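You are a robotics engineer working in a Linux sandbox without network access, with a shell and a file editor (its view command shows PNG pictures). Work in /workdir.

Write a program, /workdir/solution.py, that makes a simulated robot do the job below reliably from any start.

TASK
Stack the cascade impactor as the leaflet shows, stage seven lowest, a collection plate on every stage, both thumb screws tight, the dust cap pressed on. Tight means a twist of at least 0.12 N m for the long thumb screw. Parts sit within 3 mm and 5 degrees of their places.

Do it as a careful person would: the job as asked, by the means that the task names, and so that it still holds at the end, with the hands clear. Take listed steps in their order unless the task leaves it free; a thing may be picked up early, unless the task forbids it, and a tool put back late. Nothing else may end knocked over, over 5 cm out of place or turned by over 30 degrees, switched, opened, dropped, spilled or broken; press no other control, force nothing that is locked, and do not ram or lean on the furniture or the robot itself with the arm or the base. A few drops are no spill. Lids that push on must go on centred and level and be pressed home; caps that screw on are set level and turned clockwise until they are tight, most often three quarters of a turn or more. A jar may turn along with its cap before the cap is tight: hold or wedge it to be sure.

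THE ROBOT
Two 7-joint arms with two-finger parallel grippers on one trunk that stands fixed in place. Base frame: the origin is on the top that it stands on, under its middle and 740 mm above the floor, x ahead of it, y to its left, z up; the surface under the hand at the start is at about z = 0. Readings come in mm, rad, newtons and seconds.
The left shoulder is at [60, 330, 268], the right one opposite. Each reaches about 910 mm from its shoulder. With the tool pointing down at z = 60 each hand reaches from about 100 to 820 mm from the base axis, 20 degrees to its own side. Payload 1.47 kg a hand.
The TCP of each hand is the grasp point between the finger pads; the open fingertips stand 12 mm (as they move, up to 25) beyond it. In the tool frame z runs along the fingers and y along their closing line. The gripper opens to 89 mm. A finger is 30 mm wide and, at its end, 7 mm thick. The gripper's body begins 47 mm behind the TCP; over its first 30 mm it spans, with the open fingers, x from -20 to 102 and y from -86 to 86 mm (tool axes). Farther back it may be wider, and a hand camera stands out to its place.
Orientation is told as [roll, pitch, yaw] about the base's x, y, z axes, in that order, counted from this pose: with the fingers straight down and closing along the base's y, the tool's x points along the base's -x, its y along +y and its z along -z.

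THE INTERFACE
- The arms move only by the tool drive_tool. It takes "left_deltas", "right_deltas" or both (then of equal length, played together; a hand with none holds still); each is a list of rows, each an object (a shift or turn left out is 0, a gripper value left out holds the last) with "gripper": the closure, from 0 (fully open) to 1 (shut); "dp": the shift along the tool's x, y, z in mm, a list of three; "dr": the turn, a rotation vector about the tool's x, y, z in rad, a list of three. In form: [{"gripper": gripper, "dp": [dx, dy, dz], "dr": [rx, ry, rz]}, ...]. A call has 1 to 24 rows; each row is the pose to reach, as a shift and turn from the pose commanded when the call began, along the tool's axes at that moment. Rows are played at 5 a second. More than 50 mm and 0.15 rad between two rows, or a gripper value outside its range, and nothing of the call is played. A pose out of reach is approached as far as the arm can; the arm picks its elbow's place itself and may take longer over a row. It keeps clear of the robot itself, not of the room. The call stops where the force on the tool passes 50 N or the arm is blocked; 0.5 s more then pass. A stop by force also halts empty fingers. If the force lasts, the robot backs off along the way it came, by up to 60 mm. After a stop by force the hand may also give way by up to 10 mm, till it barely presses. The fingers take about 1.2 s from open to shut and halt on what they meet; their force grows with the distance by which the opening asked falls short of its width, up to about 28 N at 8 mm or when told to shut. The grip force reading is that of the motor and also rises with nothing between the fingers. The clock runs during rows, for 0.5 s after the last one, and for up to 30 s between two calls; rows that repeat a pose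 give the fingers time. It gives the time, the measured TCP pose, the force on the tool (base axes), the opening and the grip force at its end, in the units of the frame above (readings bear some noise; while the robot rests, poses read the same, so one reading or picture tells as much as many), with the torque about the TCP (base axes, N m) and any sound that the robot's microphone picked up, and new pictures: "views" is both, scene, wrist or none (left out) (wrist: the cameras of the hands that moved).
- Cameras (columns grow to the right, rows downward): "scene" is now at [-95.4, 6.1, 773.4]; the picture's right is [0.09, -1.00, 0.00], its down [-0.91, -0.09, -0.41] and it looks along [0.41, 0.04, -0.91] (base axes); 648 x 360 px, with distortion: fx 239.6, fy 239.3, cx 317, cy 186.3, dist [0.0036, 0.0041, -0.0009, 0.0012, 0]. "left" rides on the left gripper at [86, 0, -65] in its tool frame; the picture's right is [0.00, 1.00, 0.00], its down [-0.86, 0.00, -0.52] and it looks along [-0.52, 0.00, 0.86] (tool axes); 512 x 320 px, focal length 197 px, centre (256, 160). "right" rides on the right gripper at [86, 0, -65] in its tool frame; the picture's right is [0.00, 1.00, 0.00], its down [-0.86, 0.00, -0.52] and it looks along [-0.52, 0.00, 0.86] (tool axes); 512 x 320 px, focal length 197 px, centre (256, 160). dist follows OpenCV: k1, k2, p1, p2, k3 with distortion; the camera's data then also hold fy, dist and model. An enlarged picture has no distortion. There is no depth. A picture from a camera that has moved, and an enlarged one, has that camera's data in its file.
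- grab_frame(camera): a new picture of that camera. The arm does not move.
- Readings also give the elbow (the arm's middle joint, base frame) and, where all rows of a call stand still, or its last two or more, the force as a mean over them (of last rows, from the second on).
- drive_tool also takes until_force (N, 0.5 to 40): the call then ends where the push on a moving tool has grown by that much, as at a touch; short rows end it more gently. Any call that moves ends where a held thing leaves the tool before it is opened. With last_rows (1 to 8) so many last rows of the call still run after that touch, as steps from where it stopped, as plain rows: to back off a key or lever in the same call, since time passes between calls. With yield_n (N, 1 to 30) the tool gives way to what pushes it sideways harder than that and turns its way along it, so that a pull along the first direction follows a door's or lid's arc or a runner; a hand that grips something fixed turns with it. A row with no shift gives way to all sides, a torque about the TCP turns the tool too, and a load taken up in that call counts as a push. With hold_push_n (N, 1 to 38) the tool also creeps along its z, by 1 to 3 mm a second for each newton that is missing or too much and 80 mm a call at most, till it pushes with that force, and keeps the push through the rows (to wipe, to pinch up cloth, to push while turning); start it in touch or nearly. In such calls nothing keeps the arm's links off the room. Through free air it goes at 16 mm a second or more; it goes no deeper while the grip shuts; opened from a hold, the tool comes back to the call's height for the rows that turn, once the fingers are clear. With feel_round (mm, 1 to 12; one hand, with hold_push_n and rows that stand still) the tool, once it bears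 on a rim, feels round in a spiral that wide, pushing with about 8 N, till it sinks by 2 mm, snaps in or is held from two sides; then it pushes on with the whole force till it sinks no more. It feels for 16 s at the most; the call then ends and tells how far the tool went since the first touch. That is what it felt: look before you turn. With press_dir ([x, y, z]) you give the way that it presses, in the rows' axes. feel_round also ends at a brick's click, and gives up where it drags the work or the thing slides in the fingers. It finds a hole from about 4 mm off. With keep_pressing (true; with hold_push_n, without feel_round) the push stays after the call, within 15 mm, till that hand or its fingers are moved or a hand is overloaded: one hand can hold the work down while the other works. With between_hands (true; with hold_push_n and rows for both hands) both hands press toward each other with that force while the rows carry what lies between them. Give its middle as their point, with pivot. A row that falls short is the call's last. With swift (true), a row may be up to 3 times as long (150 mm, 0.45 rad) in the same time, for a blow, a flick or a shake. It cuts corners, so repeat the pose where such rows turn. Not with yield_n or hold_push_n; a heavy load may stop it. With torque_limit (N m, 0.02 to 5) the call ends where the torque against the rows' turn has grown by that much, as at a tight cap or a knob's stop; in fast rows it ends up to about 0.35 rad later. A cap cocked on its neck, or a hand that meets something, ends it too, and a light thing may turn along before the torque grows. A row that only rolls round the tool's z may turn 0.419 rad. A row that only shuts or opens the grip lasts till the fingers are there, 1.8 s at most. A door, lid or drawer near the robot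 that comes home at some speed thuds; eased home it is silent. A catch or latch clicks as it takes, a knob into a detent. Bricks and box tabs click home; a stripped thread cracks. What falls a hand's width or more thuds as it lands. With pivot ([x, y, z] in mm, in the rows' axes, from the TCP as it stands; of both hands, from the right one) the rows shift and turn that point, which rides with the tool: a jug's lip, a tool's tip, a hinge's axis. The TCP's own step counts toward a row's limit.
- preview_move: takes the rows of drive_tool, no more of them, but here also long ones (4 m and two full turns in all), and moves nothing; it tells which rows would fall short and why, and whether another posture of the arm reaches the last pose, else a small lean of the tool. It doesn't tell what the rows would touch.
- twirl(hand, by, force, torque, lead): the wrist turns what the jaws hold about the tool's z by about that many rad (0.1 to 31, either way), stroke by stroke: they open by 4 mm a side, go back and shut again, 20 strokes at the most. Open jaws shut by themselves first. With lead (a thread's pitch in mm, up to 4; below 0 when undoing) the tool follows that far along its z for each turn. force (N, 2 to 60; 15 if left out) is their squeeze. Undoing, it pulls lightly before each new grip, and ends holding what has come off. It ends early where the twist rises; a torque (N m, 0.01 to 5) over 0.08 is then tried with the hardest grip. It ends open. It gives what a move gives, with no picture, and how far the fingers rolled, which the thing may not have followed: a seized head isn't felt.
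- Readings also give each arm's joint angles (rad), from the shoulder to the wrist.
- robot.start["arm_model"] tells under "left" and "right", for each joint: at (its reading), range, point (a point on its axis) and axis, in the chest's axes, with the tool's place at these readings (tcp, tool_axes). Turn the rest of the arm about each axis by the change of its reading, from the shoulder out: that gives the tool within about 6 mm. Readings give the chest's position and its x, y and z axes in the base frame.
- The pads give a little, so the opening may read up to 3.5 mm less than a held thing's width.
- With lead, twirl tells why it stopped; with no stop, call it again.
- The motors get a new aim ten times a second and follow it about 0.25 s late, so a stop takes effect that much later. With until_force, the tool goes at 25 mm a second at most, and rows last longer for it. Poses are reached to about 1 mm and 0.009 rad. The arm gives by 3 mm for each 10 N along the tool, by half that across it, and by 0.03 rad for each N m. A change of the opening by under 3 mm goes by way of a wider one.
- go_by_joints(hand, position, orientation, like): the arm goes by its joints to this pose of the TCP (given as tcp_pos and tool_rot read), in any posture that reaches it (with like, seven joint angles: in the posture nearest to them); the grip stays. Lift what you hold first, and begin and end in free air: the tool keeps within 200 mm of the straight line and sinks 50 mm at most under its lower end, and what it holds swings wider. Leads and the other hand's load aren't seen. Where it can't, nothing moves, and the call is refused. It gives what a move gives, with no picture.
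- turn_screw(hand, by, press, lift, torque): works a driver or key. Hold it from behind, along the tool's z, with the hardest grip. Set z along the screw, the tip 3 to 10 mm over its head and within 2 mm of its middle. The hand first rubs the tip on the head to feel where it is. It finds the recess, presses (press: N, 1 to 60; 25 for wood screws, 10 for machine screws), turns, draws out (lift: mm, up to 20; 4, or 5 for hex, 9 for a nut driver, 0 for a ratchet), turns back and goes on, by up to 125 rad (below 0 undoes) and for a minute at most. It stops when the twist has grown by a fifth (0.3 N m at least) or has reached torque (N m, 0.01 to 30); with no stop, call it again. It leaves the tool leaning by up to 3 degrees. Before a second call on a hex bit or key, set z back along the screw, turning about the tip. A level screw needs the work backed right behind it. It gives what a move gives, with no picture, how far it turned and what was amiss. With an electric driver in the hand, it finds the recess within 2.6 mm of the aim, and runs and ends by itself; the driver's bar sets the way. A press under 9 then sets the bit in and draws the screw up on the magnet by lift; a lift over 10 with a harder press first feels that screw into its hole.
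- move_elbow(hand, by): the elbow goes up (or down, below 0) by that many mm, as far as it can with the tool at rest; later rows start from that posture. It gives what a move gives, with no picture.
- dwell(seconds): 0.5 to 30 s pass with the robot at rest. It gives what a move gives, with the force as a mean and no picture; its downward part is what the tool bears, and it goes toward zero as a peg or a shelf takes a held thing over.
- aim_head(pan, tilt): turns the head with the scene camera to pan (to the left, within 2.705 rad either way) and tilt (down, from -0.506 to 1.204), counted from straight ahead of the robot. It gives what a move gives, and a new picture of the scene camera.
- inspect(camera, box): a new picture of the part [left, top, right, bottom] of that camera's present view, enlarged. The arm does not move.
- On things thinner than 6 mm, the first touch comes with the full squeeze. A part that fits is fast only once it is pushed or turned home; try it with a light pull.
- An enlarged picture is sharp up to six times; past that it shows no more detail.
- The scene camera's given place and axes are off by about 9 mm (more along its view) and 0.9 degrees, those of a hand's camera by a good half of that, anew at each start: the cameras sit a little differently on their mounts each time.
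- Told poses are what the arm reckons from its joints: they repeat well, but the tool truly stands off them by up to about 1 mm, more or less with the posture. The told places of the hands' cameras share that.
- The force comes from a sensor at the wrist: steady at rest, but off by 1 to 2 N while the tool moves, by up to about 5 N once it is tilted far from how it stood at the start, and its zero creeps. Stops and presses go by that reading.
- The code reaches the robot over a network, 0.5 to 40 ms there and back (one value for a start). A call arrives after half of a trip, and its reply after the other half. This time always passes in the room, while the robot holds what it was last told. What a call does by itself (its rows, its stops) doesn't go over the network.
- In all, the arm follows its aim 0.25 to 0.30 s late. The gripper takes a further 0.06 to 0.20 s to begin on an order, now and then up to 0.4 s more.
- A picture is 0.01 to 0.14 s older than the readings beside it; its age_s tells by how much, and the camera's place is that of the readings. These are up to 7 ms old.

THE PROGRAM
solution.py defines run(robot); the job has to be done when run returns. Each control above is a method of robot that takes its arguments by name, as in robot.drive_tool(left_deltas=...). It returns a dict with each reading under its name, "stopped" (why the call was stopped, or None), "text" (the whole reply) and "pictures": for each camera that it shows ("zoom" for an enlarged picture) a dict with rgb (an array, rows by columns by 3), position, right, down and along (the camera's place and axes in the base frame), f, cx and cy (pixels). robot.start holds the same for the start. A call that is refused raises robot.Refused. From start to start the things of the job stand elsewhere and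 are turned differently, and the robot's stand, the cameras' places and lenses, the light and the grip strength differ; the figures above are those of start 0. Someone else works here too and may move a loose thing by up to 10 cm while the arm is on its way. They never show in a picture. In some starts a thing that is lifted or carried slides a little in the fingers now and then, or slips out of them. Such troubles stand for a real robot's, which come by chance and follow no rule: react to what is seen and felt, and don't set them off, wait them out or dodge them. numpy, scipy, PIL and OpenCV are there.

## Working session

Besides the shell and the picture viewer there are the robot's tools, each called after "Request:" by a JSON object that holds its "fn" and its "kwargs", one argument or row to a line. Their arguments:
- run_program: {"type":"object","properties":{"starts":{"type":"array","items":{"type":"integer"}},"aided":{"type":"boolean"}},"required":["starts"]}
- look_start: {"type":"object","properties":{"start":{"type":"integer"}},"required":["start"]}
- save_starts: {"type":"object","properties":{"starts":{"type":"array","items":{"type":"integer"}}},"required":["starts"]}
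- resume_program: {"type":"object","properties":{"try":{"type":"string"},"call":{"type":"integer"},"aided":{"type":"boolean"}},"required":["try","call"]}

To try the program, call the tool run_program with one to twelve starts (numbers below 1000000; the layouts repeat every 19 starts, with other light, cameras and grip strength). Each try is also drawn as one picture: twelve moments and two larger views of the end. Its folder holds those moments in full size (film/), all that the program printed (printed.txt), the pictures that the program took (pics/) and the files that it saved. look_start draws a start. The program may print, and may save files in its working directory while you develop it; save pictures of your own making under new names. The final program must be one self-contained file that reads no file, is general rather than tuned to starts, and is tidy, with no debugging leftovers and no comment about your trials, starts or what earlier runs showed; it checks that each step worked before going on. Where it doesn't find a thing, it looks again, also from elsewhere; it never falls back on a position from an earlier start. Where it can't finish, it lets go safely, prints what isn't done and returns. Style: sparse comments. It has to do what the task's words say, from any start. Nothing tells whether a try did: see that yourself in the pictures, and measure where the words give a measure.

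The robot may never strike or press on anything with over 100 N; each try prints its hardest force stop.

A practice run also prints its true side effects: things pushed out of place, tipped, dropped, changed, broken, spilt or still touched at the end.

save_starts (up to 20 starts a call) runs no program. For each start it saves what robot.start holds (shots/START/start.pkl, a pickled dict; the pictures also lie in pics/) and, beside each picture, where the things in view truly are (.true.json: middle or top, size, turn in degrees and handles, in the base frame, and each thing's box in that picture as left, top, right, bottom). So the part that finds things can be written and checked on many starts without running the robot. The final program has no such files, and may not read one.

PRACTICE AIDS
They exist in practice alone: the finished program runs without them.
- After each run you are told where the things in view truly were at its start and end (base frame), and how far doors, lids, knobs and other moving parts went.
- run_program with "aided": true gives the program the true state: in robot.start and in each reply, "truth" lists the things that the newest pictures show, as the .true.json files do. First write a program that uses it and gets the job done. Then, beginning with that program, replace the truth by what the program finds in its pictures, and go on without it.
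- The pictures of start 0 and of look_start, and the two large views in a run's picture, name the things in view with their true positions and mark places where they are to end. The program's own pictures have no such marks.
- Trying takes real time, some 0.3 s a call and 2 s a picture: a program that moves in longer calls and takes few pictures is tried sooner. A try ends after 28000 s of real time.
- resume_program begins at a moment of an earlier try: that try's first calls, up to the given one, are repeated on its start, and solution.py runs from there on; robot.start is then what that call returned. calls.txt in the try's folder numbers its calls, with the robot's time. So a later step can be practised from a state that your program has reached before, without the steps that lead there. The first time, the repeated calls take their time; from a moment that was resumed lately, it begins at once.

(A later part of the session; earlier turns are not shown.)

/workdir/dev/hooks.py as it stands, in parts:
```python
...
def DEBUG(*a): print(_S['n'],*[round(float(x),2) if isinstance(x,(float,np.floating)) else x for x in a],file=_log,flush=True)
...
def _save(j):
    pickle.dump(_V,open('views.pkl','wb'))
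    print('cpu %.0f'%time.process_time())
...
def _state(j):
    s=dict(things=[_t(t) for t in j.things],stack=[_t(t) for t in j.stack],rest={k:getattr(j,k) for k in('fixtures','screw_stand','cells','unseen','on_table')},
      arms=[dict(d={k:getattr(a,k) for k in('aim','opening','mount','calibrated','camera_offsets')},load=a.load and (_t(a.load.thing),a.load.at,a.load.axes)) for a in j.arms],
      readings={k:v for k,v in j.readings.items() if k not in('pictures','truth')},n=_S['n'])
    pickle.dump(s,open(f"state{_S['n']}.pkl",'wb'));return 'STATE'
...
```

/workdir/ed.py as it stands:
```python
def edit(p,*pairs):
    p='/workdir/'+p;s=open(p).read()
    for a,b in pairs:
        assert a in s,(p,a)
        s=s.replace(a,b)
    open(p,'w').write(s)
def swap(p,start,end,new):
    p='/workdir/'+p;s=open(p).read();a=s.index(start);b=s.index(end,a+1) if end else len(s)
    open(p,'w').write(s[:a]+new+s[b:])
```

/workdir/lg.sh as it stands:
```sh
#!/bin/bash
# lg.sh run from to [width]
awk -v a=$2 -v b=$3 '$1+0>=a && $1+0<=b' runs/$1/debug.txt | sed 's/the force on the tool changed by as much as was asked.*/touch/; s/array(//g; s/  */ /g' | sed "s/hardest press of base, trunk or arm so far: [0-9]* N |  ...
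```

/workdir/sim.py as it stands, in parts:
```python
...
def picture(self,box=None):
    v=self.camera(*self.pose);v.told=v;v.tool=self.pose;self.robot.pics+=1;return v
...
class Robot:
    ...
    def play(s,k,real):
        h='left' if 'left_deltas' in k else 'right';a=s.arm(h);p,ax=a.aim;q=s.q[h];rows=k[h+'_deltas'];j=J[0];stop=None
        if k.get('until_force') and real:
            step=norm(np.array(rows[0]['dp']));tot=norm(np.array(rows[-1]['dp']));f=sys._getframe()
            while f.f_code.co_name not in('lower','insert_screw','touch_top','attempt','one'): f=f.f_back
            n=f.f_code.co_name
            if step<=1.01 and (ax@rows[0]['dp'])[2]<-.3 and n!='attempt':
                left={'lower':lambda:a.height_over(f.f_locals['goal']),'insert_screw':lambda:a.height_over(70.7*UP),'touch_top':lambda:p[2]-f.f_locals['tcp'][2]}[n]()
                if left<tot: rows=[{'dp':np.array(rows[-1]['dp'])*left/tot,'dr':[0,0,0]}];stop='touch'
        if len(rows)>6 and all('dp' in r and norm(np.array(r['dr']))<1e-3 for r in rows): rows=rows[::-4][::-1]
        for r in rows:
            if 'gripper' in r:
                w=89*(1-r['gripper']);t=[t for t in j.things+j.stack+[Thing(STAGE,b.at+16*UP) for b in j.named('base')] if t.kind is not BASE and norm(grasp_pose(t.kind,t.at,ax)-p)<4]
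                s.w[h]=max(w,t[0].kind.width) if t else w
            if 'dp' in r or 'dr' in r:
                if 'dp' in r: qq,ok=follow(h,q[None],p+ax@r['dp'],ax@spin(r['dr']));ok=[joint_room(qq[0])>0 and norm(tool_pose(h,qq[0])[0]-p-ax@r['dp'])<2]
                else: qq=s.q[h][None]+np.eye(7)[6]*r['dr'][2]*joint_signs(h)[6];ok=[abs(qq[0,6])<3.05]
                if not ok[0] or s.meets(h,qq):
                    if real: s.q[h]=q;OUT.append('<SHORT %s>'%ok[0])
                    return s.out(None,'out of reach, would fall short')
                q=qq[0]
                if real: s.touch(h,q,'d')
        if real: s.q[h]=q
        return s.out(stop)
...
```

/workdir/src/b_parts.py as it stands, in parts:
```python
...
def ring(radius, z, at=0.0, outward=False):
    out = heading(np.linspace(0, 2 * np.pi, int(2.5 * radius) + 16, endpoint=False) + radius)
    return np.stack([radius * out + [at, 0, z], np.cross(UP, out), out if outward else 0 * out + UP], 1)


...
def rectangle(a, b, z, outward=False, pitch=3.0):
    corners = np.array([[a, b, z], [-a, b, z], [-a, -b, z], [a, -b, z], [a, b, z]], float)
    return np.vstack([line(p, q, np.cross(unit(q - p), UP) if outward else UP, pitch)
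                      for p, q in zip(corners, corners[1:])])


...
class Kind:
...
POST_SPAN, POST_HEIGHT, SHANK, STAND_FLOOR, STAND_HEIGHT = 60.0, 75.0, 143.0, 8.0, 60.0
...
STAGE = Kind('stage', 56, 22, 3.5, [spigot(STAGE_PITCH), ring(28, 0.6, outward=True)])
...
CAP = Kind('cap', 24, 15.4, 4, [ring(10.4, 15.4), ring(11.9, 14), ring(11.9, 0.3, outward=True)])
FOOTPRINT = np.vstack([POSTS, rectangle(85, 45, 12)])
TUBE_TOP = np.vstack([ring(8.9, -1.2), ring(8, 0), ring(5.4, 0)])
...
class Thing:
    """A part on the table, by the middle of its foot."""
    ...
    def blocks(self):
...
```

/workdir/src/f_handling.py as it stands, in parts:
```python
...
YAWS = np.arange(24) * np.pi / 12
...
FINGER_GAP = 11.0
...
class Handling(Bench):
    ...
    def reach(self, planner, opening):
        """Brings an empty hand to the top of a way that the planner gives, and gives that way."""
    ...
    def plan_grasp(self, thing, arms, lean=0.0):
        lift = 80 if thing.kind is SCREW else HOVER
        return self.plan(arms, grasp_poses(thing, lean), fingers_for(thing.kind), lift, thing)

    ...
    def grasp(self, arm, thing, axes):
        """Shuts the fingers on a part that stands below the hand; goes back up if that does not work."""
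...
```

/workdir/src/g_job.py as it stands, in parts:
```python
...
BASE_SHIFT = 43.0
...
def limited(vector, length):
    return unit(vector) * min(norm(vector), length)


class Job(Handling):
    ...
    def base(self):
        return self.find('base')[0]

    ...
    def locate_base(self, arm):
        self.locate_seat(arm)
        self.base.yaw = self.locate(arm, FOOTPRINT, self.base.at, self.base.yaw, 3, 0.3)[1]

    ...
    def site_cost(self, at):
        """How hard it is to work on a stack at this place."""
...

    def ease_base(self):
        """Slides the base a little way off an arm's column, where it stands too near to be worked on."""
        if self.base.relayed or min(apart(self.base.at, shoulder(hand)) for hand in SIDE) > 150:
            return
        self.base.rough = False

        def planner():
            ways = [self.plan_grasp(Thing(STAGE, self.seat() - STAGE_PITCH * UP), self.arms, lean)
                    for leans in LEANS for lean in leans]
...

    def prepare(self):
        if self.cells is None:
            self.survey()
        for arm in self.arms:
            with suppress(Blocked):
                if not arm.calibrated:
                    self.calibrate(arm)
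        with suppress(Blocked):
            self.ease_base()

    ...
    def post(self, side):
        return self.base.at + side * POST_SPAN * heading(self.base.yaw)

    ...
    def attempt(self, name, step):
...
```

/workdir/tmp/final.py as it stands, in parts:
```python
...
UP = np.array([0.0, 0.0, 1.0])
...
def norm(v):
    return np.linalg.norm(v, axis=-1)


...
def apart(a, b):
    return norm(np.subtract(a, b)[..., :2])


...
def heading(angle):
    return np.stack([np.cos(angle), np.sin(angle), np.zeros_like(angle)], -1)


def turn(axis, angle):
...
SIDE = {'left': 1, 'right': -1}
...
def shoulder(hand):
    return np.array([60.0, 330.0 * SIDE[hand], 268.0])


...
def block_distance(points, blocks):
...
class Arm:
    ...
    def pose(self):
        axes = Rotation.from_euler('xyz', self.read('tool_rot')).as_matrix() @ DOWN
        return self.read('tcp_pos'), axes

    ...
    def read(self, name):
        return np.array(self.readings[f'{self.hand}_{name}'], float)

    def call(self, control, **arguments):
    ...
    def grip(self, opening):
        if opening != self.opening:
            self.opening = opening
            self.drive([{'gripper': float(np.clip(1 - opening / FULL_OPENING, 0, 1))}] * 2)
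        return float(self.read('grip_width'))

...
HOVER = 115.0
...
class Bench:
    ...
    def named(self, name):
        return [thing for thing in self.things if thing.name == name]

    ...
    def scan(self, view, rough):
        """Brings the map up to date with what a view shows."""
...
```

Request:
{"fn": "run_program", "kwargs": {
  "starts": [133,134,135,137,140,141,143,144,146,150,160,169]
}}

```text
start 133: the program ran to its end; ended at 1149 s after 779 calls; force stops 0; side effects: none; picture: runs/027_start133/film.png
truly, at the start (base frame, mm): impactor base middle [274.0, 152.0, 38.0], turned -141.0 degrees; backup filter middle [224.0, -42.0, 5.0], turned 58.0 degrees; black jet stage middle [424.0, 207.0, 11.0], turned 10.0 degrees; collection plate middle [45.0, 236.0, 5.0], turned 32.0 degrees; purple jet stage middle [387.0, 61.0, 11.0], turned -44.0 degrees; collection plate middle [138.0, -143.0, 5.0], turned 95.0 degrees; blue jet stage middle [429.0, 472.0, 11.0], turned 144.0 degrees; collection plate middle [254.0, 285.0, 5.0], turned 144.0 degrees; green jet stage middle [350.0, -39.0, 11.0], turned -2.0 degrees; collection plate middle [110.0, 0.0, 5.0], turned -145.0 degrees; yellow jet stage middle [675.0, 303.0, 11.0], turned 86.0 degrees; collection plate middle [95.0, 183.0, 5.0], turned -157.0 degrees; orange jet stage middle [597.0, 479.0, 11.0], turned 103.0 degrees; collection plate middle [63.0, -68.0, 5.0], turned -26.0 degrees; red jet stage middle [598.0, 233.0, 11.0], turned -133.0 degrees; collection plate middle [139.0, 75.0, 5.0], turned -140.0 degrees
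truly, at the end (base frame, mm): impactor base middle [274.0, 151.0, 38.0], turned -141.0 degrees; black jet stage middle [273.0, 153.0, 45.0], turned 40.0 degrees; purple jet stage middle [273.0, 153.0, 63.0], turned -30.0 degrees; blue jet stage middle [273.0, 153.0, 81.0], turned 83.0 degrees; green jet stage middle [273.0, 153.0, 99.0], turned -62.0 degrees; yellow jet stage middle [273.0, 153.0, 117.0], turned 41.0 degrees; orange jet stage middle [272.0, 153.0, 135.0], turned 43.0 degrees; red jet stage middle [272.0, 152.0, 153.0], turned -164.0 degrees; inlet cone middle [272.0, 152.0, 191.0], turned 128.0 degrees; clamp yoke middle [272.0, 153.0, 197.0], turned -141.0 degrees; long thumb screw middle [226.0, 116.0, 143.0], turned 177.0 degrees; long thumb screw middle [319.0, 191.0, 143.0], turned -21.0 degrees; dust cap middle [272.0, 151.0, 220.0], turned -15.0 degrees; leaflet middle [578.0, -37.0, 133.0], turned -136.0 degrees
The impactor is assembled.
cpu 133

start 134: the program ran to its end; ended at 1169 s after 835 calls; force stops 0; side effects: none; picture: runs/027_start134/film.png
truly, at the start (base frame, mm): impactor base middle [196.0, 150.0, 38.0], turned 135.0 degrees; backup filter middle [115.0, 62.0, 5.0], turned -46.0 degrees; black jet stage middle [405.0, 231.0, 11.0], turned 36.0 degrees; collection plate middle [256.0, 263.0, 5.0], turned 74.0 degrees; purple jet stage middle [313.0, 204.0, 11.0], turned -54.0 degrees; collection plate middle [296.0, -104.0, 5.0], turned 46.0 degrees; blue jet stage middle [469.0, 446.0, 11.0], turned 46.0 degrees; collection plate middle [-43.0, 73.0, 5.0], turned 128.0 degrees; green jet stage middle [620.0, 424.0, 11.0], turned -138.0 degrees; collection plate middle [70.0, 120.0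, 5.0], turned 13.0 degrees; yellow jet stage middle [327.0, 348.0, 11.0], turned 25.0 degrees; collection plate middle [14.0, -224.0, 5.0], turned -68.0 degrees; orange jet stage middle [465.0, 324.0, 11.0], turned -110.0 degrees; collection plate middle [154.0, -37.0, 5.0], turned -71.0 degrees; red jet stage middle [549.0, 379.0, 11.0], turned 69.0 degrees; collection plate middle [538.0, 187.0, 5.0], turned -4.0 degrees
truly, at the end (base frame, mm): impactor base middle [195.0, 149.0, 38.0], turned 135.0 degrees; black jet stage middle [197.0, 151.0, 45.0], turned 69.0 degrees; purple jet stage middle [197.0, 151.0, 63.0], turned -23.0 degrees; blue jet stage middle [197.0, 151.0, 81.0], turned -29.0 degrees; green jet stage middle [197.0, 151.0, 99.0], turned 147.0 degrees; yellow jet stage middle [197.0, 151.0, 117.0], turned -20.0 degrees; orange jet stage middle [197.0, 151.0, 135.0], turned -140.0 degrees; red jet stage middle [197.0, 151.0, 153.0], turned 24.0 degrees; inlet cone middle [197.0, 151.0, 191.0], turned 68.0 degrees; clamp yoke middle [197.0, 151.0, 197.0], turned -44.0 degrees; long thumb screw middle [154.0, 193.0, 143.0], turned 26.0 degrees; long thumb screw middle [240.0, 109.0, 143.0], turned 176.0 degrees; dust cap middle [198.0, 150.0, 220.0], turned 135.0 degrees; screw stand middle [-86.0, -83.0, 30.0], turned -19.0 degrees
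The impactor is assembled.
cpu 129

start 135: the program ran to its end; ended at 1122 s after 805 calls; force stops 0; side effects: none; picture: runs/027_start135/film.png
truly, at the start (base frame, mm): impactor base middle [367.0, 368.0, 38.0], turned 48.0 degrees; backup filter middle [224.0, 282.0, 5.0], turned 170.0 degrees; black jet stage middle [570.0, 269.0, 11.0], turned -119.0 degrees; collection plate middle [228.0, 450.0, 5.0], turned 171.0 degrees; purple jet stage middle [341.0, 513.0, 11.0], turned 13.0 degrees; collection plate middle [134.0, 229.0, 5.0], turned -121.0 degrees; blue jet stage middle [378.0, 620.0, 11.0], turned -7.0 degrees; collection plate middle [271.0, 58.0, 5.0], turned -2.0 degrees; green jet stage middle [475.0, 290.0, 11.0], turned -128.0 degrees; collection plate middle [488.0, 202.0, 5.0], turned 42.0 degrees; yellow jet stage middle [577.0, 471.0, 11.0], turned -150.0 degrees; collection plate middle [32.0, -127.0, 5.0], turned 3.0 degrees; orange jet stage middle [622.0, 555.0, 11.0], turned -21.0 degrees; collection plate middle [435.0, 115.0, 5.0], turned 177.0 degrees; red jet stage middle [733.0, 387.0, 11.0], turned -37.0 degrees; collection plate middle [113.0, -147.0, 5.0], turned -61.0 degrees
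truly, at the end (base frame, mm): impactor base middle [367.0, 368.0, 38.0], turned 48.0 degrees; black jet stage middle [369.0, 366.0, 45.0], turned -119.0 degrees; purple jet stage middle [369.0, 366.0, 63.0], turned -1.0 degrees; blue jet stage middle [369.0, 366.0, 81.0], turned -67.0 degrees; green jet stage middle [369.0, 366.0, 99.0], turned -128.0 degrees; yellow jet stage middle [370.0, 366.0, 117.0], turned -135.0 degrees; orange jet stage middle [370.0, 366.0, 135.0], turned -51.0 degrees; red jet stage middle [369.0, 366.0, 153.0], turned -37.0 degrees; inlet cone middle [369.0, 366.0, 191.0], turned -166.0 degrees; clamp yoke middle [369.0, 366.0, 197.0], turned 48.0 degrees; long thumb screw middle [328.0, 322.0, 143.0], turned -36.0 degrees; long thumb screw middle [409.0, 411.0, 143.0], turned -16.0 degrees; dust cap middle [369.0, 366.0, 220.0], turned -63.0 degrees; leaflet middle [578.0, 41.0, 133.0], turned -136.0 degrees
The impactor is assembled.
cpu 130

start 137: the program ran to its end; ended at 1212 s after 841 calls; force stops 0; side effects: none; picture: runs/027_start137/film.png
truly, at the start (base frame, mm): impactor base middle [260.0, 164.0, 38.0], turned -130.0 degrees; backup filter middle [124.0, -14.0, 5.0], turned -28.0 degrees; black jet stage middle [401.0, 248.0, 11.0], turned 133.0 degrees; collection plate middle [195.0, -81.0, 5.0], turned 147.0 degrees; purple jet stage middle [349.0, 413.0, 11.0], turned -138.0 degrees; collection plate middle [233.0, -156.0, 5.0], turned 33.0 degrees; blue jet stage middle [267.0, 349.0, 11.0], turned -28.0 degrees; collection plate middle [285.0, -95.0, 5.0], turned -43.0 degrees; green jet stage middle [204.0, 285.0, 11.0], turned -132.0 degrees; collection plate middle [441.0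, 190.0, 5.0], turned 157.0 degrees; yellow jet stage middle [567.0, 165.0, 11.0], turned -66.0 degrees; collection plate middle [114.0, 237.0, 5.0], turned -11.0 degrees; orange jet stage middle [443.0, 347.0, 11.0], turned 134.0 degrees; collection plate middle [121.0, -121.0, 5.0], turned -43.0 degrees; red jet stage middle [621.0, 386.0, 11.0], turned -5.0 degrees; collection plate middle [35.0, 177.0, 5.0], turned -84.0 degrees
truly, at the end (base frame, mm): impactor base middle [260.0, 164.0, 38.0], turned -130.0 degrees; black jet stage middle [258.0, 165.0, 45.0], turned 100.0 degrees; purple jet stage middle [258.0, 165.0, 63.0], turned 132.0 degrees; blue jet stage middle [259.0, 165.0, 81.0], turned -42.0 degrees; green jet stage middle [259.0, 165.0, 99.0], turned -102.0 degrees; yellow jet stage middle [259.0, 165.0, 117.0], turned 129.0 degrees; orange jet stage middle [259.0, 165.0, 135.0], turned 89.0 degrees; red jet stage middle [259.0, 165.0, 153.0], turned -50.0 degrees; inlet cone middle [258.0, 165.0, 191.0], turned -157.0 degrees; clamp yoke middle [258.0, 165.0, 197.0], turned -130.0 degrees; long thumb screw middle [296.0, 211.0, 143.0], turned -121.0 degrees; long thumb screw middle [219.0, 119.0, 143.0], turned 179.0 degrees; dust cap middle [258.0, 165.0, 219.0], turned -11.0 degrees
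black stage: the black stage has slipped out
The impactor is assembled.
cpu 142

start 140: the program ran to its end; ended at 1109 s after 753 calls; force stops 0; side effects: none; picture: runs/027_start140/film.png
truly, at the start (base frame, mm): impactor base middle [313.0, 238.0, 38.0], turned -135.0 degrees; backup filter middle [216.0, 323.0, 5.0], turned -38.0 degrees; black jet stage middle [281.0, 403.0, 11.0], turned -147.0 degrees; collection plate middle [172.0, 132.0, 5.0], turned -57.0 degrees; purple jet stage middle [451.0, 118.0, 11.0], turned -19.0 degrees; collection plate middle [289.0, 56.0, 5.0], turned 121.0 degrees; blue jet stage middle [480.0, 504.0, 11.0], turned -129.0 degrees; collection plate middle [254.0, -37.0, 5.0], turned -158.0 degrees; green jet stage middle [688.0, 463.0, 11.0], turned -39.0 degrees; collection plate middle [57.0, 173.0, 5.0], turned 108.0 degrees; yellow jet stage middle [592.0, 344.0, 11.0], turned -1.0 degrees; collection plate middle [100.0, -158.0, 5.0], turned 57.0 degrees; orange jet stage middle [570.0, 461.0, 11.0], turned 46.0 degrees; collection plate middle [-7.0, 208.0, 5.0], turned -40.0 degrees; red jet stage middle [491.0, 296.0, 11.0], turned -104.0 degrees; collection plate middle [529.0, 188.0, 5.0], turned -37.0 degrees
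truly, at the end (base frame, mm): impactor base middle [314.0, 238.0, 38.0], turned -135.0 degrees; black jet stage middle [312.0, 239.0, 45.0], turned -162.0 degrees; purple jet stage middle [312.0, 239.0, 63.0], turned -124.0 degrees; blue jet stage middle [313.0, 239.0, 81.0], turned -160.0 degrees; green jet stage middle [313.0, 239.0, 99.0], turned -69.0 degrees; yellow jet stage middle [313.0, 239.0, 117.0], turned -16.0 degrees; orange jet stage middle [313.0, 239.0, 135.0], turned 16.0 degrees; red jet stage middle [312.0, 239.0, 153.0], turned -74.0 degrees; inlet cone middle [312.0, 239.0, 191.0], turned 3.0 degrees; clamp yoke middle [312.0, 240.0, 197.0], turned -135.0 degrees; long thumb screw middle [354.0, 282.0, 143.0], turned -75.0 degrees; long thumb screw middle [269.0, 197.0, 143.0], turned -91.0 degrees; dust cap middle [312.0, 239.0, 219.0], turned -103.0 degrees; screw stand middle [153.0, 29.0, 30.0], turned -51.0 degrees
The impactor is assembled.
cpu 113

start 141: the program ran to its end; ended at 1665 s after 1168 calls; force stops 0; side effects: none; picture: runs/027_start141/film.png
truly, at the start (base frame, mm): impactor base middle [175.0, 354.0, 38.0], turned 89.0 degrees; backup filter middle [178.0, 173.0, 5.0], turned 145.0 degrees; black jet stage middle [362.0, 683.0, 11.0], turned -96.0 degrees; collection plate middle [80.0, -61.0, 5.0], turned -153.0 degrees; purple jet stage middle [247.0, 530.0, 11.0], turned 108.0 degrees; collection plate middle [164.0, -23.0, 5.0], turned -27.0 degrees; blue jet stage middle [112.0, 650.0, 11.0], turned -129.0 degrees; collection plate middle [299.0, -126.0, 5.0], turned -120.0 degrees; green jet stage middle [360.0, 183.0, 11.0], turned 178.0 degrees; collection plate middle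 [77.0, -205.0, 5.0], turned 124.0 degrees; yellow jet stage middle [76.0, 543.0, 11.0], turned -60.0 degrees; collection plate middle [286.0, 6.0, 5.0], turned -54.0 degrees; orange jet stage middle [221.0, 676.0, 11.0], turned -78.0 degrees; collection plate middle [67.0, 183.0, 5.0], turned -170.0 degrees; red jet stage middle [252.0, 155.0, 11.0], turned 175.0 degrees; collection plate middle [355.0, 55.0, 5.0], turned 25.0 degrees
truly, at the end (base frame, mm): impactor base middle [175.0, 354.0, 38.0], turned 89.0 degrees; black jet stage middle [177.0, 354.0, 45.0], turned 19.0 degrees; purple jet stage middle [178.0, 354.0, 63.0], turned -132.0 degrees; blue jet stage middle [178.0, 354.0, 81.0], turned 171.0 degrees; green jet stage middle [178.0, 353.0, 99.0], turned 179.0 degrees; yellow jet stage middle [178.0, 353.0, 117.0], turned -135.0 degrees; orange jet stage middle [177.0, 353.0, 135.0], turned -123.0 degrees; red jet stage middle [177.0, 353.0, 153.0], turned -155.0 degrees; inlet cone middle [177.0, 353.0, 191.0], turned 8.0 degrees; clamp yoke middle [177.0, 353.0, 197.0], turned -91.0 degrees; long thumb screw middle [177.0, 294.0, 143.0], turned -12.0 degrees; long thumb screw middle [178.0, 414.0, 143.0], turned -36.0 degrees; dust cap middle [177.0, 353.0, 219.0], turned 63.0 degrees
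survey: the right camera could not be calibrated
The impactor is assembled.
cpu 215

start 143: the program ran to its end; ended at 1060 s after 730 calls; force stops 0; side effects: none; picture: runs/027_start143/film.png
truly, at the start (base frame, mm): impactor base middle [290.0, 271.0, 38.0], turned -108.0 degrees; backup filter middle [345.0, 87.0, 5.0], turned -26.0 degrees; black jet stage middle [688.0, 429.0, 11.0], turned -114.0 degrees; collection plate middle [505.0, 137.0, 5.0], turned 110.0 degrees; purple jet stage middle [325.0, 468.0, 11.0], turned -123.0 degrees; collection plate middle [289.0, 33.0, 5.0], turned -83.0 degrees; blue jet stage middle [518.0, 605.0, 11.0], turned -46.0 degrees; collection plate middle [-138.0, 59.0, 5.0], turned 5.0 degrees; green jet stage middle [550.0, 214.0, 11.0], turned 8.0 degrees; collection plate middle [245.0, 107.0, 5.0], turned 58.0 degrees; yellow jet stage middle [441.0, 524.0, 11.0], turned -35.0 degrees; collection plate middle [403.0, 45.0, 5.0], turned -83.0 degrees; orange jet stage middle [425.0, 377.0, 11.0], turned -76.0 degrees; collection plate middle [44.0, 132.0, 5.0], turned 126.0 degrees; red jet stage middle [525.0, 328.0, 11.0], turned 66.0 degrees; collection plate middle [291.0, -87.0, 5.0], turned -134.0 degrees
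truly, at the end (base frame, mm): impactor base middle [290.0, 271.0, 38.0], turned -108.0 degrees; black jet stage middle [289.0, 272.0, 45.0], turned -85.0 degrees; purple jet stage middle [289.0, 272.0, 63.0], turned -138.0 degrees; blue jet stage middle [290.0, 272.0, 81.0], turned -91.0 degrees; green jet stage middle [290.0, 272.0, 99.0], turned 8.0 degrees; yellow jet stage middle [289.0, 272.0, 117.0], turned -80.0 degrees; orange jet stage middle [290.0, 272.0, 135.0], turned -105.0 degrees; red jet stage middle [290.0, 272.0, 153.0], turned 51.0 degrees; inlet cone middle [289.0, 272.0, 191.0], turned 7.0 degrees; clamp yoke middle [289.0, 272.0, 197.0], turned -108.0 degrees; long thumb screw middle [306.0, 329.0, 143.0], turned -36.0 degrees; long thumb screw middle [270.0, 215.0, 143.0], turned -98.0 degrees; dust cap middle [290.0, 271.0, 220.0], turned -95.0 degrees
The impactor is assembled.
cpu 116

start 144: the program ran to its end; ended at 1056 s after 730 calls; force stops 0; side effects: none; picture: runs/027_start144/film.png
truly, at the start (base frame, mm): impactor base middle [322.0, 229.0, 38.0], turned -142.0 degrees; backup filter middle [134.0, 264.0, 5.0], turned 131.0 degrees; black jet stage middle [466.0, 532.0, 11.0], turned 74.0 degrees; collection plate middle [85.0, 149.0, 5.0], turned -168.0 degrees; purple jet stage middle [447.0, 420.0, 11.0], turned 39.0 degrees; collection plate middle [243.0, 297.0, 5.0], turned -28.0 degrees; blue jet stage middle [606.0, 255.0, 11.0], turned 163.0 degrees; collection plate middle [286.0, 56.0, 5.0], turned -122.0 degrees; green jet stage middle [474.0, 314.0, 11.0], turned -24.0 degrees; collection plate middle [356.0, -36.0, 5.0], turned -77.0 degrees; yellow jet stage middle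 [275.0, 391.0, 11.0], turned -127.0 degrees; collection plate middle [390.0, 36.0, 5.0], turned -94.0 degrees; orange jet stage middle [598.0, 491.0, 11.0], turned 7.0 degrees; collection plate middle [-48.0, 103.0, 5.0], turned -128.0 degrees; red jet stage middle [471.0, 121.0, 11.0], turned 117.0 degrees; collection plate middle [218.0, 100.0, 5.0], turned 22.0 degrees
truly, at the end (base frame, mm): impactor base middle [320.0, 230.0, 38.0], turned -141.0 degrees; black jet stage middle [319.0, 232.0, 45.0], turned 26.0 degrees; purple jet stage middle [319.0, 232.0, 63.0], turned 11.0 degrees; blue jet stage middle [319.0, 232.0, 81.0], turned 150.0 degrees; green jet stage middle [319.0, 231.0, 99.0], turned -68.0 degrees; yellow jet stage middle [319.0, 232.0, 117.0], turned -140.0 degrees; orange jet stage middle [320.0, 232.0, 135.0], turned -22.0 degrees; red jet stage middle [320.0, 231.0, 153.0], turned 103.0 degrees; inlet cone middle [320.0, 232.0, 191.0], turned 52.0 degrees; clamp yoke middle [319.0, 232.0, 197.0], turned -141.0 degrees; long thumb screw middle [365.0, 270.0, 143.0], turned -112.0 degrees; long thumb screw middle [272.0, 194.0, 143.0], turned -129.0 degrees; dust cap middle [320.0, 232.0, 219.0], turned -159.0 degrees; leaflet middle [558.0, -93.0, 133.0], turned -143.0 degrees
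The impactor is assembled.
cpu 116

start 146: the program ran to its end; ended at 1081 s after 744 calls; force stops 0; side effects: none; picture: runs/027_start146/film.png
truly, at the start (base frame, mm): impactor base middle [337.0, -226.0, 38.0], turned -47.0 degrees; backup filter middle [415.0, -42.0, 5.0], turned -138.0 degrees; black jet stage middle [210.0, -39.0, 11.0], turned -37.0 degrees; collection plate middle [250.0, -339.0, 5.0], turned 37.0 degrees; purple jet stage middle [468.0, -102.0, 11.0], turned -97.0 degrees; collection plate middle [468.0, -305.0, 5.0], turned 156.0 degrees; blue jet stage middle [284.0, 24.0, 11.0], turned 9.0 degrees; collection plate middle [656.0, -267.0, 5.0], turned -84.0 degrees; green jet stage middle [256.0, -110.0, 11.0], turned -46.0 degrees; collection plate middle [777.0, -366.0, 5.0], turned -171.0 degrees; yellow jet stage middle [153.0, -245.0, 11.0], turned 172.0 degrees; collection plate middle [574.0, -426.0, 5.0], turned 154.0 degrees; orange jet stage middle [94.0, 112.0, 11.0], turned 35.0 degrees; collection plate middle [502.0, -502.0, 5.0], turned 14.0 degrees; red jet stage middle [99.0, -102.0, 11.0], turned 20.0 degrees; collection plate middle [506.0, -377.0, 5.0], turned -173.0 degrees
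truly, at the end (base frame, mm): impactor base middle [337.0, -225.0, 38.0], turned -47.0 degrees; black jet stage middle [335.0, -227.0, 45.0], turned -7.0 degrees; purple jet stage middle [335.0, -226.0, 63.0], turned -37.0 degrees; blue jet stage middle [335.0, -226.0, 81.0], turned 24.0 degrees; green jet stage middle [335.0, -226.0, 99.0], turned -59.0 degrees; yellow jet stage middle [335.0, -226.0, 117.0], turned 111.0 degrees; orange jet stage middle [335.0, -226.0, 135.0], turned -70.0 degrees; red jet stage middle [335.0, -226.0, 153.0], turned 5.0 degrees; inlet cone middle [335.0, -226.0, 191.0], turned -61.0 degrees; clamp yoke middle [335.0, -227.0, 197.0], turned -47.0 degrees; long thumb screw middle [294.0, -183.0, 143.0], turned -8.0 degrees; long thumb screw middle [376.0, -271.0, 143.0], turned 97.0 degrees; dust cap middle [335.0, -226.0, 220.0], turned -104.0 degrees; leaflet middle [655.0, -19.0, 133.0], turned -36.0 degrees
The impactor is assembled.
cpu 92

start 150: the program ran to its end; ended at 1221 s after 819 calls; force stops 0; side effects: none; picture: runs/027_start150/film.png
truly, at the start (base frame, mm): impactor base middle [183.0, 309.0, 38.0], turned -97.0 degrees; backup filter middle [221.0, 38.0, 5.0], turned 33.0 degrees; black jet stage middle [39.0, 662.0, 11.0], turned -118.0 degrees; collection plate middle [322.0, 165.0, 5.0], turned 106.0 degrees; purple jet stage middle [54.0, 199.0, 11.0], turned 175.0 degrees; collection plate middle [335.0, 82.0, 5.0], turned -98.0 degrees; blue jet stage middle [195.0, 611.0, 11.0], turned 142.0 degrees; collection plate middle [376.0, -24.0, 5.0], turned 95.0 degrees; green jet stage middle [347.0, 286.0, 11.0], turned 85.0 degrees; collection plate middle [130.0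, 174.0, 5.0], turned -59.0 degrees; yellow jet stage middle [21.0, 446.0, 11.0], turned -172.0 degrees; collection plate middle [414.0, 205.0, 5.0], turned 7.0 degrees; orange jet stage middle [313.0, 711.0, 11.0], turned 43.0 degrees; collection plate middle [219.0, 155.0, 5.0], turned 1.0 degrees; red jet stage middle [201.0, 482.0, 11.0], turned -42.0 degrees; collection plate middle [7.0, 92.0, 5.0], turned -13.0 degrees
truly, at the end (base frame, mm): impactor base middle [183.0, 309.0, 38.0], turned -97.0 degrees; black jet stage middle [181.0, 310.0, 45.0], turned 107.0 degrees; purple jet stage middle [181.0, 310.0, 63.0], turned -169.0 degrees; blue jet stage middle [181.0, 310.0, 81.0], turned -24.0 degrees; green jet stage middle [181.0, 309.0, 99.0], turned 100.0 degrees; yellow jet stage middle [180.0, 309.0, 117.0], turned 68.0 degrees; orange jet stage middle [180.0, 310.0, 135.0], turned -32.0 degrees; red jet stage middle [180.0, 309.0, 153.0], turned -102.0 degrees; inlet cone middle [180.0, 310.0, 191.0], turned 162.0 degrees; clamp yoke middle [342.0, 376.0, 6.0], turned -23.0 degrees; long thumb screw middle [152.0, -118.0, 86.0], turned -70.0 degrees; long thumb screw middle [217.0, -94.0, 86.0], turned -70.0 degrees; dust cap middle [115.0, 40.0, 8.0], turned -143.0 degrees
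plate: the plate could not be brought to its place
yoke: no hand gets at the place of the yoke
yoke: no hand gets at the place of the yoke
yoke: no hand gets at the place of the yoke
yoke: no hand gets at the place of the yoke
yoke: no hand gets at the place of the yoke
yoke: no hand gets at the place of the yoke
Stopped: gave up after six attempts. Not done: yoke, screw, screwing in, screw, screwing in, tightening, tightening, cap, pressing the cap.
cpu 281

start 160: the program ran to its end; ended at 1869 s after 1237 calls; force stops 0; side effects: none; picture: runs/027_start160/film.png
truly, at the start (base frame, mm): impactor base middle [175.0, 354.0, 38.0], turned 89.0 degrees; backup filter middle [178.0, 173.0, 5.0], turned 145.0 degrees; black jet stage middle [362.0, 683.0, 11.0], turned -96.0 degrees; collection plate middle [80.0, -61.0, 5.0], turned -153.0 degrees; purple jet stage middle [247.0, 530.0, 11.0], turned 108.0 degrees; collection plate middle [164.0, -23.0, 5.0], turned -27.0 degrees; blue jet stage middle [112.0, 650.0, 11.0], turned -129.0 degrees; collection plate middle [299.0, -126.0, 5.0], turned -120.0 degrees; green jet stage middle [360.0, 183.0, 11.0], turned 178.0 degrees; collection plate middle [77.0, -205.0, 5.0], turned 124.0 degrees; yellow jet stage middle [76.0, 543.0, 11.0], turned -60.0 degrees; collection plate middle [286.0, 6.0, 5.0], turned -54.0 degrees; orange jet stage middle [221.0, 676.0, 11.0], turned -78.0 degrees; collection plate middle [67.0, 183.0, 5.0], turned -170.0 degrees; red jet stage middle [252.0, 155.0, 11.0], turned 175.0 degrees; collection plate middle [355.0, 55.0, 5.0], turned 25.0 degrees
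truly, at the end (base frame, mm): impactor base middle [175.0, 354.0, 38.0], turned 89.0 degrees; black jet stage middle [177.0, 354.0, 45.0], turned 99.0 degrees; purple jet stage middle [177.0, 354.0, 63.0], turned -132.0 degrees; blue jet stage middle [177.0, 355.0, 81.0], turned -174.0 degrees; green jet stage middle [177.0, 355.0, 99.0], turned -146.0 degrees; yellow jet stage middle [177.0, 355.0, 117.0], turned -135.0 degrees; orange jet stage middle [177.0, 355.0, 135.0], turned -124.0 degrees; red jet stage middle [177.0, 355.0, 153.0], turned -155.0 degrees; inlet cone middle [176.0, 355.0, 191.0], turned 7.0 degrees; clamp yoke middle [177.0, 354.0, 197.0], turned -91.0 degrees; long thumb screw middle [176.0, 294.0, 143.0], turned -20.0 degrees; long thumb screw middle [178.0, 414.0, 143.0], turned -24.0 degrees; dust cap middle [177.0, 355.0, 220.0], turned 63.0 degrees; leaflet middle [580.0, 262.0, 133.0], turned -91.0 degrees
green stage: the green stage has slipped out
plate: the plate does not go into its seat
The impactor is assembled.
cpu 255

start 169: the program ran to its end; ended at 1269 s after 897 calls; force stops 0; side effects: none; picture: runs/027_start169/film.png
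truly, at the start (base frame, mm): impactor base middle [183.0, 309.0, 38.0], turned -97.0 degrees; backup filter middle [221.0, 38.0, 5.0], turned 33.0 degrees; black jet stage middle [39.0, 662.0, 11.0], turned -118.0 degrees; collection plate middle [322.0, 165.0, 5.0], turned 106.0 degrees; purple jet stage middle [54.0, 199.0, 11.0], turned 175.0 degrees; collection plate middle [335.0, 82.0, 5.0], turned -98.0 degrees; blue jet stage middle [195.0, 611.0, 11.0], turned 142.0 degrees; collection plate middle [376.0, -24.0, 5.0], turned 95.0 degrees; green jet stage middle [347.0, 286.0, 11.0], turned 85.0 degrees; collection plate middle [130.0, 174.0, 5.0], turned -59.0 degrees; yellow jet stage middle [21.0, 446.0, 11.0], turned -172.0 degrees; collection plate middle [414.0, 205.0, 5.0], turned 7.0 degrees; orange jet stage middle [313.0, 711.0, 11.0], turned 43.0 degrees; collection plate middle [219.0, 155.0, 5.0], turned 1.0 degrees; red jet stage middle [201.0, 482.0, 11.0], turned -42.0 degrees; collection plate middle [7.0, 92.0, 5.0], turned -13.0 degrees
truly, at the end (base frame, mm): impactor base middle [214.0, 299.0, 38.0], turned -94.0 degrees; black jet stage middle [212.0, 300.0, 45.0], turned 107.0 degrees; purple jet stage middle [212.0, 300.0, 63.0], turned -5.0 degrees; blue jet stage middle [212.0, 300.0, 81.0], turned 21.0 degrees; green jet stage middle [212.0, 300.0, 99.0], turned 70.0 degrees; yellow jet stage middle [212.0, 300.0, 117.0], turned 66.0 degrees; orange jet stage middle [212.0, 300.0, 135.0], turned -33.0 degrees; red jet stage middle [212.0, 300.0, 153.0], turned -72.0 degrees; inlet cone middle [212.0, 300.0, 191.0], turned -169.0 degrees; clamp yoke middle [211.0, 299.0, 197.0], turned -94.0 degrees; long thumb screw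 middle [207.0, 239.0, 143.0], turned -2.0 degrees; long thumb screw middle [215.0, 359.0, 143.0], turned -54.0 degrees; dust cap middle [212.0, 300.0, 219.0], turned -84.0 degrees; leaflet middle [561.0, 261.0, 133.0], turned -93.0 degrees
The impactor is assembled.
cpu 144
```

```bash
cd /workdir; for s in 141 150 160 169; do echo == $s; n=$(ls runs/027_start$s/state*.pkl | sed 's/.*state//; s/.pkl//' | sort -n | head -1); ./lg.sh 027_start$s 0 $n 200 | grep -v "route\|calib"; done
```

```text
== 141
67 review [175.74 346.08 34. ] [177.68 354.09 34.45] 1.55 1.56 0.62
87 * preview_move right right hand would fall short: row 2, 3 (row 2: the arm would meet the robot's body; short by 25.0 mm and 0.0 rad; no clear posture reaches the last pose from here)
87 FAILED WAY right [177.91 353.7 44.47] [1.17 0.7 0.2 1.34 0.27 0.92 1.95] 2.46
90 * preview_move right right hand would fall short: row 2, 3 (row 2: the arm would meet the robot's body; short by 28.0 mm and 0.0 rad; no clear posture reaches the last pose from here)
90 FAILED WAY right [175.47 356.14 43.66] [ 1.23 0.77 0.18 1.19 0.1 1.06 -1.05] 2.79
95 * preview_move left left hand would fall short: row 2, 3 (row 2: the arm would meet the robot's body; short by 20.0 mm and 0.0 rad; no clear posture reaches the last pose from here; it does with th
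95 FAILED WAY left [178.84 357.34 44.7 ] [-0.3 -0.9 -0.32 2.91 0.02 1.53 -2.55] 3.99
99 * preview_move right right hand would fall short: row 2, 3 (row 2: the arm would meet the robot's body; short by 25.0 mm and 0.0 rad; no clear posture reaches the last pose from here)
99 FAILED WAY right [177.91 353.7 44.47] [ 1.75 0.82 -0.7 1.29 0.95 1.16 1.65] 4.14
101 REFUSED right go_by_joints refused: it found no way there; nothing moved [1.06 0.82 0.21 0.98 0.29 0.71 0.42] [ 0.73 0.74 0.76 1.57 -0.2 0.63 -0.7 ]
104 REFUSED right go_by_joints refused: it found no way there; nothing moved [ 0.63 0.14 0.31 1.43 -0.09 1.46 -0.36] [ 0.73 0.74 0.76 1.57 -0.2 0.63 -0.7 ]
104 FAILED WAY right [178.84 351.55 44.7 ] [ 0.73 0.74 0.76 1.57 -0.2 0.63 -0.7 ] 4.46
== 150
57 * preview_move right right hand would fall short: row 2, 3 (row 2: the arm would meet the robot's body; short by 25.0 mm and 0.0 rad; another posture of the arm reaches the last pose)
57 FAILED WAY right [180.35 320.43 43.26] [1.29 0.64 0.06 1.38 0.16 1.02 2.05] 2.26
62 locate [180.09 308.65 34. ] [ 0.03 -0.09 -0.41] 0.0 0.41
63 locate [180.12 308.56 0. ] [-0.37 -0.09 -0.49] -0.0 0.56
63 ease [180.12 308.56 0. ] [ 41.53 -11.13 0. ] right 2.74 -0.2
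65 * preview_move right right hand would fall short: row 2, 3 (row 2: the arm would meet the robot's body; short by 25.0 mm and 0.0 rad; no clear posture reaches the last pose from here)
68 * preview_move right right hand would fall short: row 2, 3 (row 2: the arm would meet the robot's body; short by 19.0 mm and 0.0 rad; no clear posture reaches the last pose from here; it does with 
68 FAILED WAY right [181.79 305.66 44.7 ] [ 0.87 0.5 0.5 1.79 0.24 0.57 -1. ] 3.06
73 * preview_move left left hand would fall short: row 2, 3 (row 2: the arm would meet the robot's body; short by 19.0 mm and 0.0 rad; no clear posture reaches the last pose from here; it does with th
73 FAILED WAY left [181.79 305.66 44.7 ] [ 0.37 -0.88 0.23 2.91 -0.08 1.52 2.6 ] 3.4
76 * preview_move left left hand would fall short: row 2, 3 (row 2: the arm would meet the robot's body; short by 22.0 mm and 0.0 rad; no clear posture reaches the last pose from here)
76 FAILED WAY left [182.48 310.92 44.7 ] [ 0.31 -1.05 -0.61 2.93 -0.14 1.53 -2.25] 3.82
80 * preview_move right right hand would fall short: row 2, 3 (row 2: the arm would meet the robot's body; short by 19.0 mm and 0.0 rad; no clear posture reaches the last pose from here; it does with 
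80 FAILED WAY right [181.79 305.66 44.7 ] [ 1.63 0.49 -0.38 1.74 0.83 0.74 -1.35] 4.3
84 * preview_move left left hand would fall short: row 2, 3 (row 2: the arm would meet the robot's body; short by 22.0 mm and 0.0 rad; no clear posture reaches the last pose from here; it does with th
84 FAILED WAY left [180.64 307.65 44.47] [ 1.29 -1.21 -0.64 2.91 -0.56 1.8 0.1 ] 4.8
== 160
82 * preview_move right right hand would fall short: row 2, 3 (row 2: the arm would meet the robot's body; short by 25.0 mm and 0.0 rad; no clear posture reaches the last pose from here)
82 FAILED WAY right [177.34 352.55 44.47] [1.16 0.7 0.21 1.35 0.27 0.92 1.95] 2.46
83 REFUSED right go_by_joints refused: it found no way there; nothing moved [ 1.19 0.45 -0.03 1.46 0.11 1.04 0.74] [ 1.23 0.76 0.18 1.2 0.1 1.05 -1.05]
85 REFUSED right go_by_joints refused: it found no way there; nothing moved [ 0.78 0.16 0.12 1.24 0.04 1.68 -0.52] [ 1.23 0.76 0.18 1.2 0.1 1.05 -1.05]
85 FAILED WAY right [174.9 354.99 43.66] [ 1.23 0.76 0.18 1.2 0.1 1.05 -1.05] 2.98
89 * preview_move left left hand would fall short: row 2, 3 (row 2: the arm would meet the robot's body; short by 20.0 mm and 0.0 rad; no clear posture reaches the last pose from here; it does with th
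89 FAILED WAY left [178.27 356.19 44.7 ] [-0.3 -0.91 -0.32 2.92 0.03 1.53 -2.55] 4.0
93 * preview_move right right hand would fall short: row 2, 3 (row 2: the arm would meet the robot's body; short by 25.0 mm and 0.0 rad; no clear posture reaches the last pose from here)
93 FAILED WAY right [177.34 352.55 44.47] [ 1.75 0.81 -0.7 1.3 0.95 1.15 1.65] 4.13
95 REFUSED right go_by_joints refused: it found no way there; nothing moved [1.05 0.82 0.22 0.99 0.29 0.7 0.43] [ 0.73 0.73 0.76 1.58 -0.2 0.63 -0.7 ]
98 REFUSED right go_by_joints refused: it found no way there; nothing moved [ 0.62 0.14 0.31 1.44 -0.08 1.46 -0.36] [ 0.73 0.73 0.76 1.58 -0.2 0.63 -0.7 ]
98 FAILED WAY right [178.27 350.4 44.7 ] [ 0.73 0.73 0.76 1.58 -0.2 0.63 -0.7 ] 4.46
== 169
68 locate [181.07 309.2 34. ] [ 0.03 -0.18 -0.74] 0.0 0.37
69 locate [181.1 309.02 0. ] [-0.36 -0.21 -0.67] 0.0 0.59
69 ease [181.1 309.02 0. ] [ 41.53 -11.13 0. ] right 2.0 0.0
76 grip True 55.1 27.1 [-0.8 0.1 1. ] [ 0. -0.12 -0.11]
80 locate [213.6 299.82 34. ] [-1.8 -0.86 -0.88] 0.0 0.37
81 locate [211.79 298.96 0. ] [-0.31 -0.07 -0.4 ] 0.06 0.6
```

```bash
cd /workdir; awk '$1>=76 && $1<=81' runs/027_start169/debug.txt | cut -c1-300; python3 - <<'E'
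from ed import *
swap('src/g_job.py','    def ease_base(self):','    def prepare(self):','''    def reach_post(self, lags):
        """Brings a hand over one of the base's posts, by preference the one that lags more."""
        def planner():
            ways = [(self.plan_grasp(Thing(POST, self.post(side)), self.arms, lean), lag)
                    for side, lag in lags.items() for lean in (0.0, -0.2, 0.25, -0.4)]
            return min(ways, key=lambda entry: entry[0].cost - entry[1] / 5 if entry[0] else np.inf)[0]

        way = self.reach(planner, POST.width + FINGER_GAP)
        self.scan(way.arm.picture(), False)
        self.locate_base(way.arm)
        return way, min(lags, key=lambda side: apart(self.post(side), way.tcp))

    def ease_base(self):
        """Walks the base a little way off an arm's column, where it stands too near to be worked on."""
        nearest = min(apart(self.post(side), shoulder(hand)) for side in (-1, 0, 1) for hand in SIDE)
        if self.base.relayed or nearest > 150:
            return
        self.base.rough = False
        way, side = self.reach_post({1: 0, -1: 0})
        rim = self.base.at + rectangle(85, 45, 5)[:, 0] @ turn(2, self.base.yaw).T
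        shifts = [by for by in BASE_SHIFT * heading(YAWS) if block_distance(rim + by, self.blocks(self.base)).min() > 8]
        shift = min([np.zeros(3)] + shifts, key=lambda by: self.site_cost(self.base.at + by))
        goals = {end: self.post(end) + shift for end in (1, -1)}
        lags = dict.fromkeys(goals, norm(shift))
        DEBUG('ease', self.base.at, shift, way.arm.hand, way.cost, way.axes[2, 0])
        for _ in range(6):
            arm, by = way.arm, limited(goals[side] - self.post(side), max(BASE_SHIFT / 2 + lags[side] - lags[-side], 0))
            if norm(by) < 6:
                return
            if self.grasp(arm, Thing(POST, self.post(side)), way.axes):
                self.base.relayed, start = True, arm.pose[0]
                arm.shift(by, step=3, until_force=25)
                DEBUG('dragged', side, by, arm.pose[0] - start, arm.read('force'), arm.read('moment'))
                self.base.at = self.base.at + (arm.pose[0] - start) * [0.7, 0.7, 0]
                arm.grip(POST.width + FINGER_GAP)
                arm.shift(HOVER * UP, step=15)
                self.locate_base(arm)
            else:
                self.failed_ways.append(way)
            lags = {end: apart(goal, self.post(end)) for end, goal in goals.items()}
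            if max(lags.values()) < 9:
                return
            way, side = self.reach_post(lags)

''')
edit('src/b_parts.py',("FOOTPRINT = ","POST = Kind('post', 18, POST_HEIGHT, 20, [ring(8.9, POST_HEIGHT)])\nFOOTPRINT = "))
edit('sim.py',("[Thing(STAGE,b.at+16*UP) for b in j.named('base')]","[Thing(POST,j.post(x)) for b in j.named('base') for x in (1,-1)]"))
E
cat > dev/prep.py <<'E'
def run(robot):
    j=Job(robot)
    try:
        j.attempt('survey',j.prepare);DEBUG(_state(j))
        j.call('grab_frame',camera=min(j.arms,key=lambda a:apart(a.pose[0],j.base.at)).hand)
    except Exception: print(traceback.format_exc()[-500:])
    _save(None)
E
OMP_NUM_THREADS=1 timeout 200 python3 sim.py 17 -v 2>&1 | head -20; OMP_NUM_THREADS=1 timeout 200 python3 sim.py 8 -v 2>&1 | head -20
```

```text
76 grip True 55.1 27.1 [-0.8  0.1  1. ] [ 0.   -0.12 -0.11]
80 locate [213.6  299.82  34.  ] [-1.8  -0.86 -0.88] 0.0 0.37
81 locate [211.79 298.96   0.  ] [-0.31 -0.07 -0.4 ] 0.06 0.6
81 STATE
survey
   calib left black stage 6 [0. 0. 0.] [0. 0. 0.] [ 38. 662.  22.] [ 0.  0.  0. -0. -0.  0.  0.  0.  0.  0.  0.  0.  0.  0.  0.  0.  0.  0.]
   calib right filter 6 [0. 0. 0.] [0. 0. 0.] [221.  38.  10.] [ 0. -0.  0. -0. -0.  0.  0.  0.  0.  0.  0.  0.  0.  0.  0.  0. -0.  0.]
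   ease [183. 309.   0.] [ 41.53 -11.13   0.  ] right 2.559363623599652 -0.3894183423086505
   dragged 1 [20.77 -5.56  0.  ] [20.86 -5.31 -0.03] [ 0.  0. 20.] [0. 0. 0.]
   route 60 3 43 3
   dragged 1 [20.73 -5.71  0.  ] [20.78 -5.61 -0.24] [ 0.  0. 20.] [0. 0. 0.]
   dragged -1 [12.38 -3.49  0.  ] [12.38 -3.5  -0.01] [ 0.  0. 20.] [0. 0. 0.]
filter
   seen filter right [221.  38.   0.] ('filter', array([221.,  38.,   0.]), 0.6) cost 0.31 [ 1.16  0.18 -0.01  2.5   0.    0.46 -0.15]
   over right 0.0 cost 0.90 [ 1.34  0.78 -0.03  1.37  0.03  1.   -0.  ]
   placed filter gap 0.0014501757070064514 [ 0.  0. 20.] [-0.   -0.02  0.  ] drift [0. 0.]
black stage
   route 60 26 35 3
   seen black stage left [ 38. 662.   0.] ('black stage', array([ 38., 662.,   0.]), 0.6) cost 0.31 [-1.58  0.01 -0.05  2.74  0.    0.38 -0.07]
   aside [208.  70.   0.] 0.0011133557025324592 0.3127626275744668
   route 60 13 50 3
   seen black stage right [208.  70.   0.] ('black stage', array([208.,  70.,   0.]), 0.6) cost 0.33 [ 1.4   0.25 -0.17  2.41  0.09  0.49 -0.42]
   over right 0.0 cost 0.81 [ 1.34  0.79 -0.03  1.37  0.03  0.99 -0.  ]
   placed black stage gap 0.0057379508150319225 [ 0.  0. 20.] [-0.01 -0.05  0.01] drift [0. 0.]
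survey
   calib left orange stage 6 [0. 0. 0.] [0. 0. 0.] [221. 676.  22.] [ 0.  0.  0. -0. -0.  0.  0.  0.  0.  0.  0.  0.  0.  0.  0.  0.  0.  0.]
   calib right red stage 6 [0. 0. 0.] [0. 0. 0.] [252. 155.  22.] [0. 0. 0. 0. 0. 0. 0. 0. 0. 0. 0. 0. 0. 0. 0. 0. 0. 0.]
    blocked: no clear way for the left arm
   ease [175. 354.   0.] [ 37.24 -21.5    0.  ] right 2.625187059411567 -0.3894183423086505
   dragged -1 [ 18.62 -10.75   0.  ] [ 18.65 -10.48  -0.02] [ 0.  0. 20.] [0. 0. 0.]
   dragged -1 [ 18.55 -10.86   0.  ] [ 18.56 -10.59  -0.02] [ 0.  0. 20.] [0. 0. 0.]
   route 60 15 44 3
   dragged 1 [11.19 -6.75  0.  ] [11.19 -6.77 -0.  ] [ 0.  0. 20.] [0. 0. 0.]
filter
   route 60 4 43 3
   seen filter right [178. 173.   0.] ('filter', array([178., 173.,   0.]), 0.6) cost 0.44 [ 1.49  0.47 -0.15  2.05  0.12  0.63  1.26]
   route 60 1 36 3
   over right 0.0 cost 1.01 [ 1.38  0.92 -0.04  1.12  0.04  1.1   0.55]
   placed filter gap 0.0013001975935367227 [ 0.  0. 20.] [-0.   -0.02  0.  ] drift [0. 0.]
black stage
   route 60 41 35 3
   seen black stage left [362. 683.   0.] ('black stage', array([362., 683.,   0.]), 0.6) cost 0.32 [-1.01  0.34  0.14  2.27 -0.09  0.54  0.25]
   aside [196.  82.   0.] 0.001333036127633136 0.33426594586484787
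   route 60 18 37 3
```

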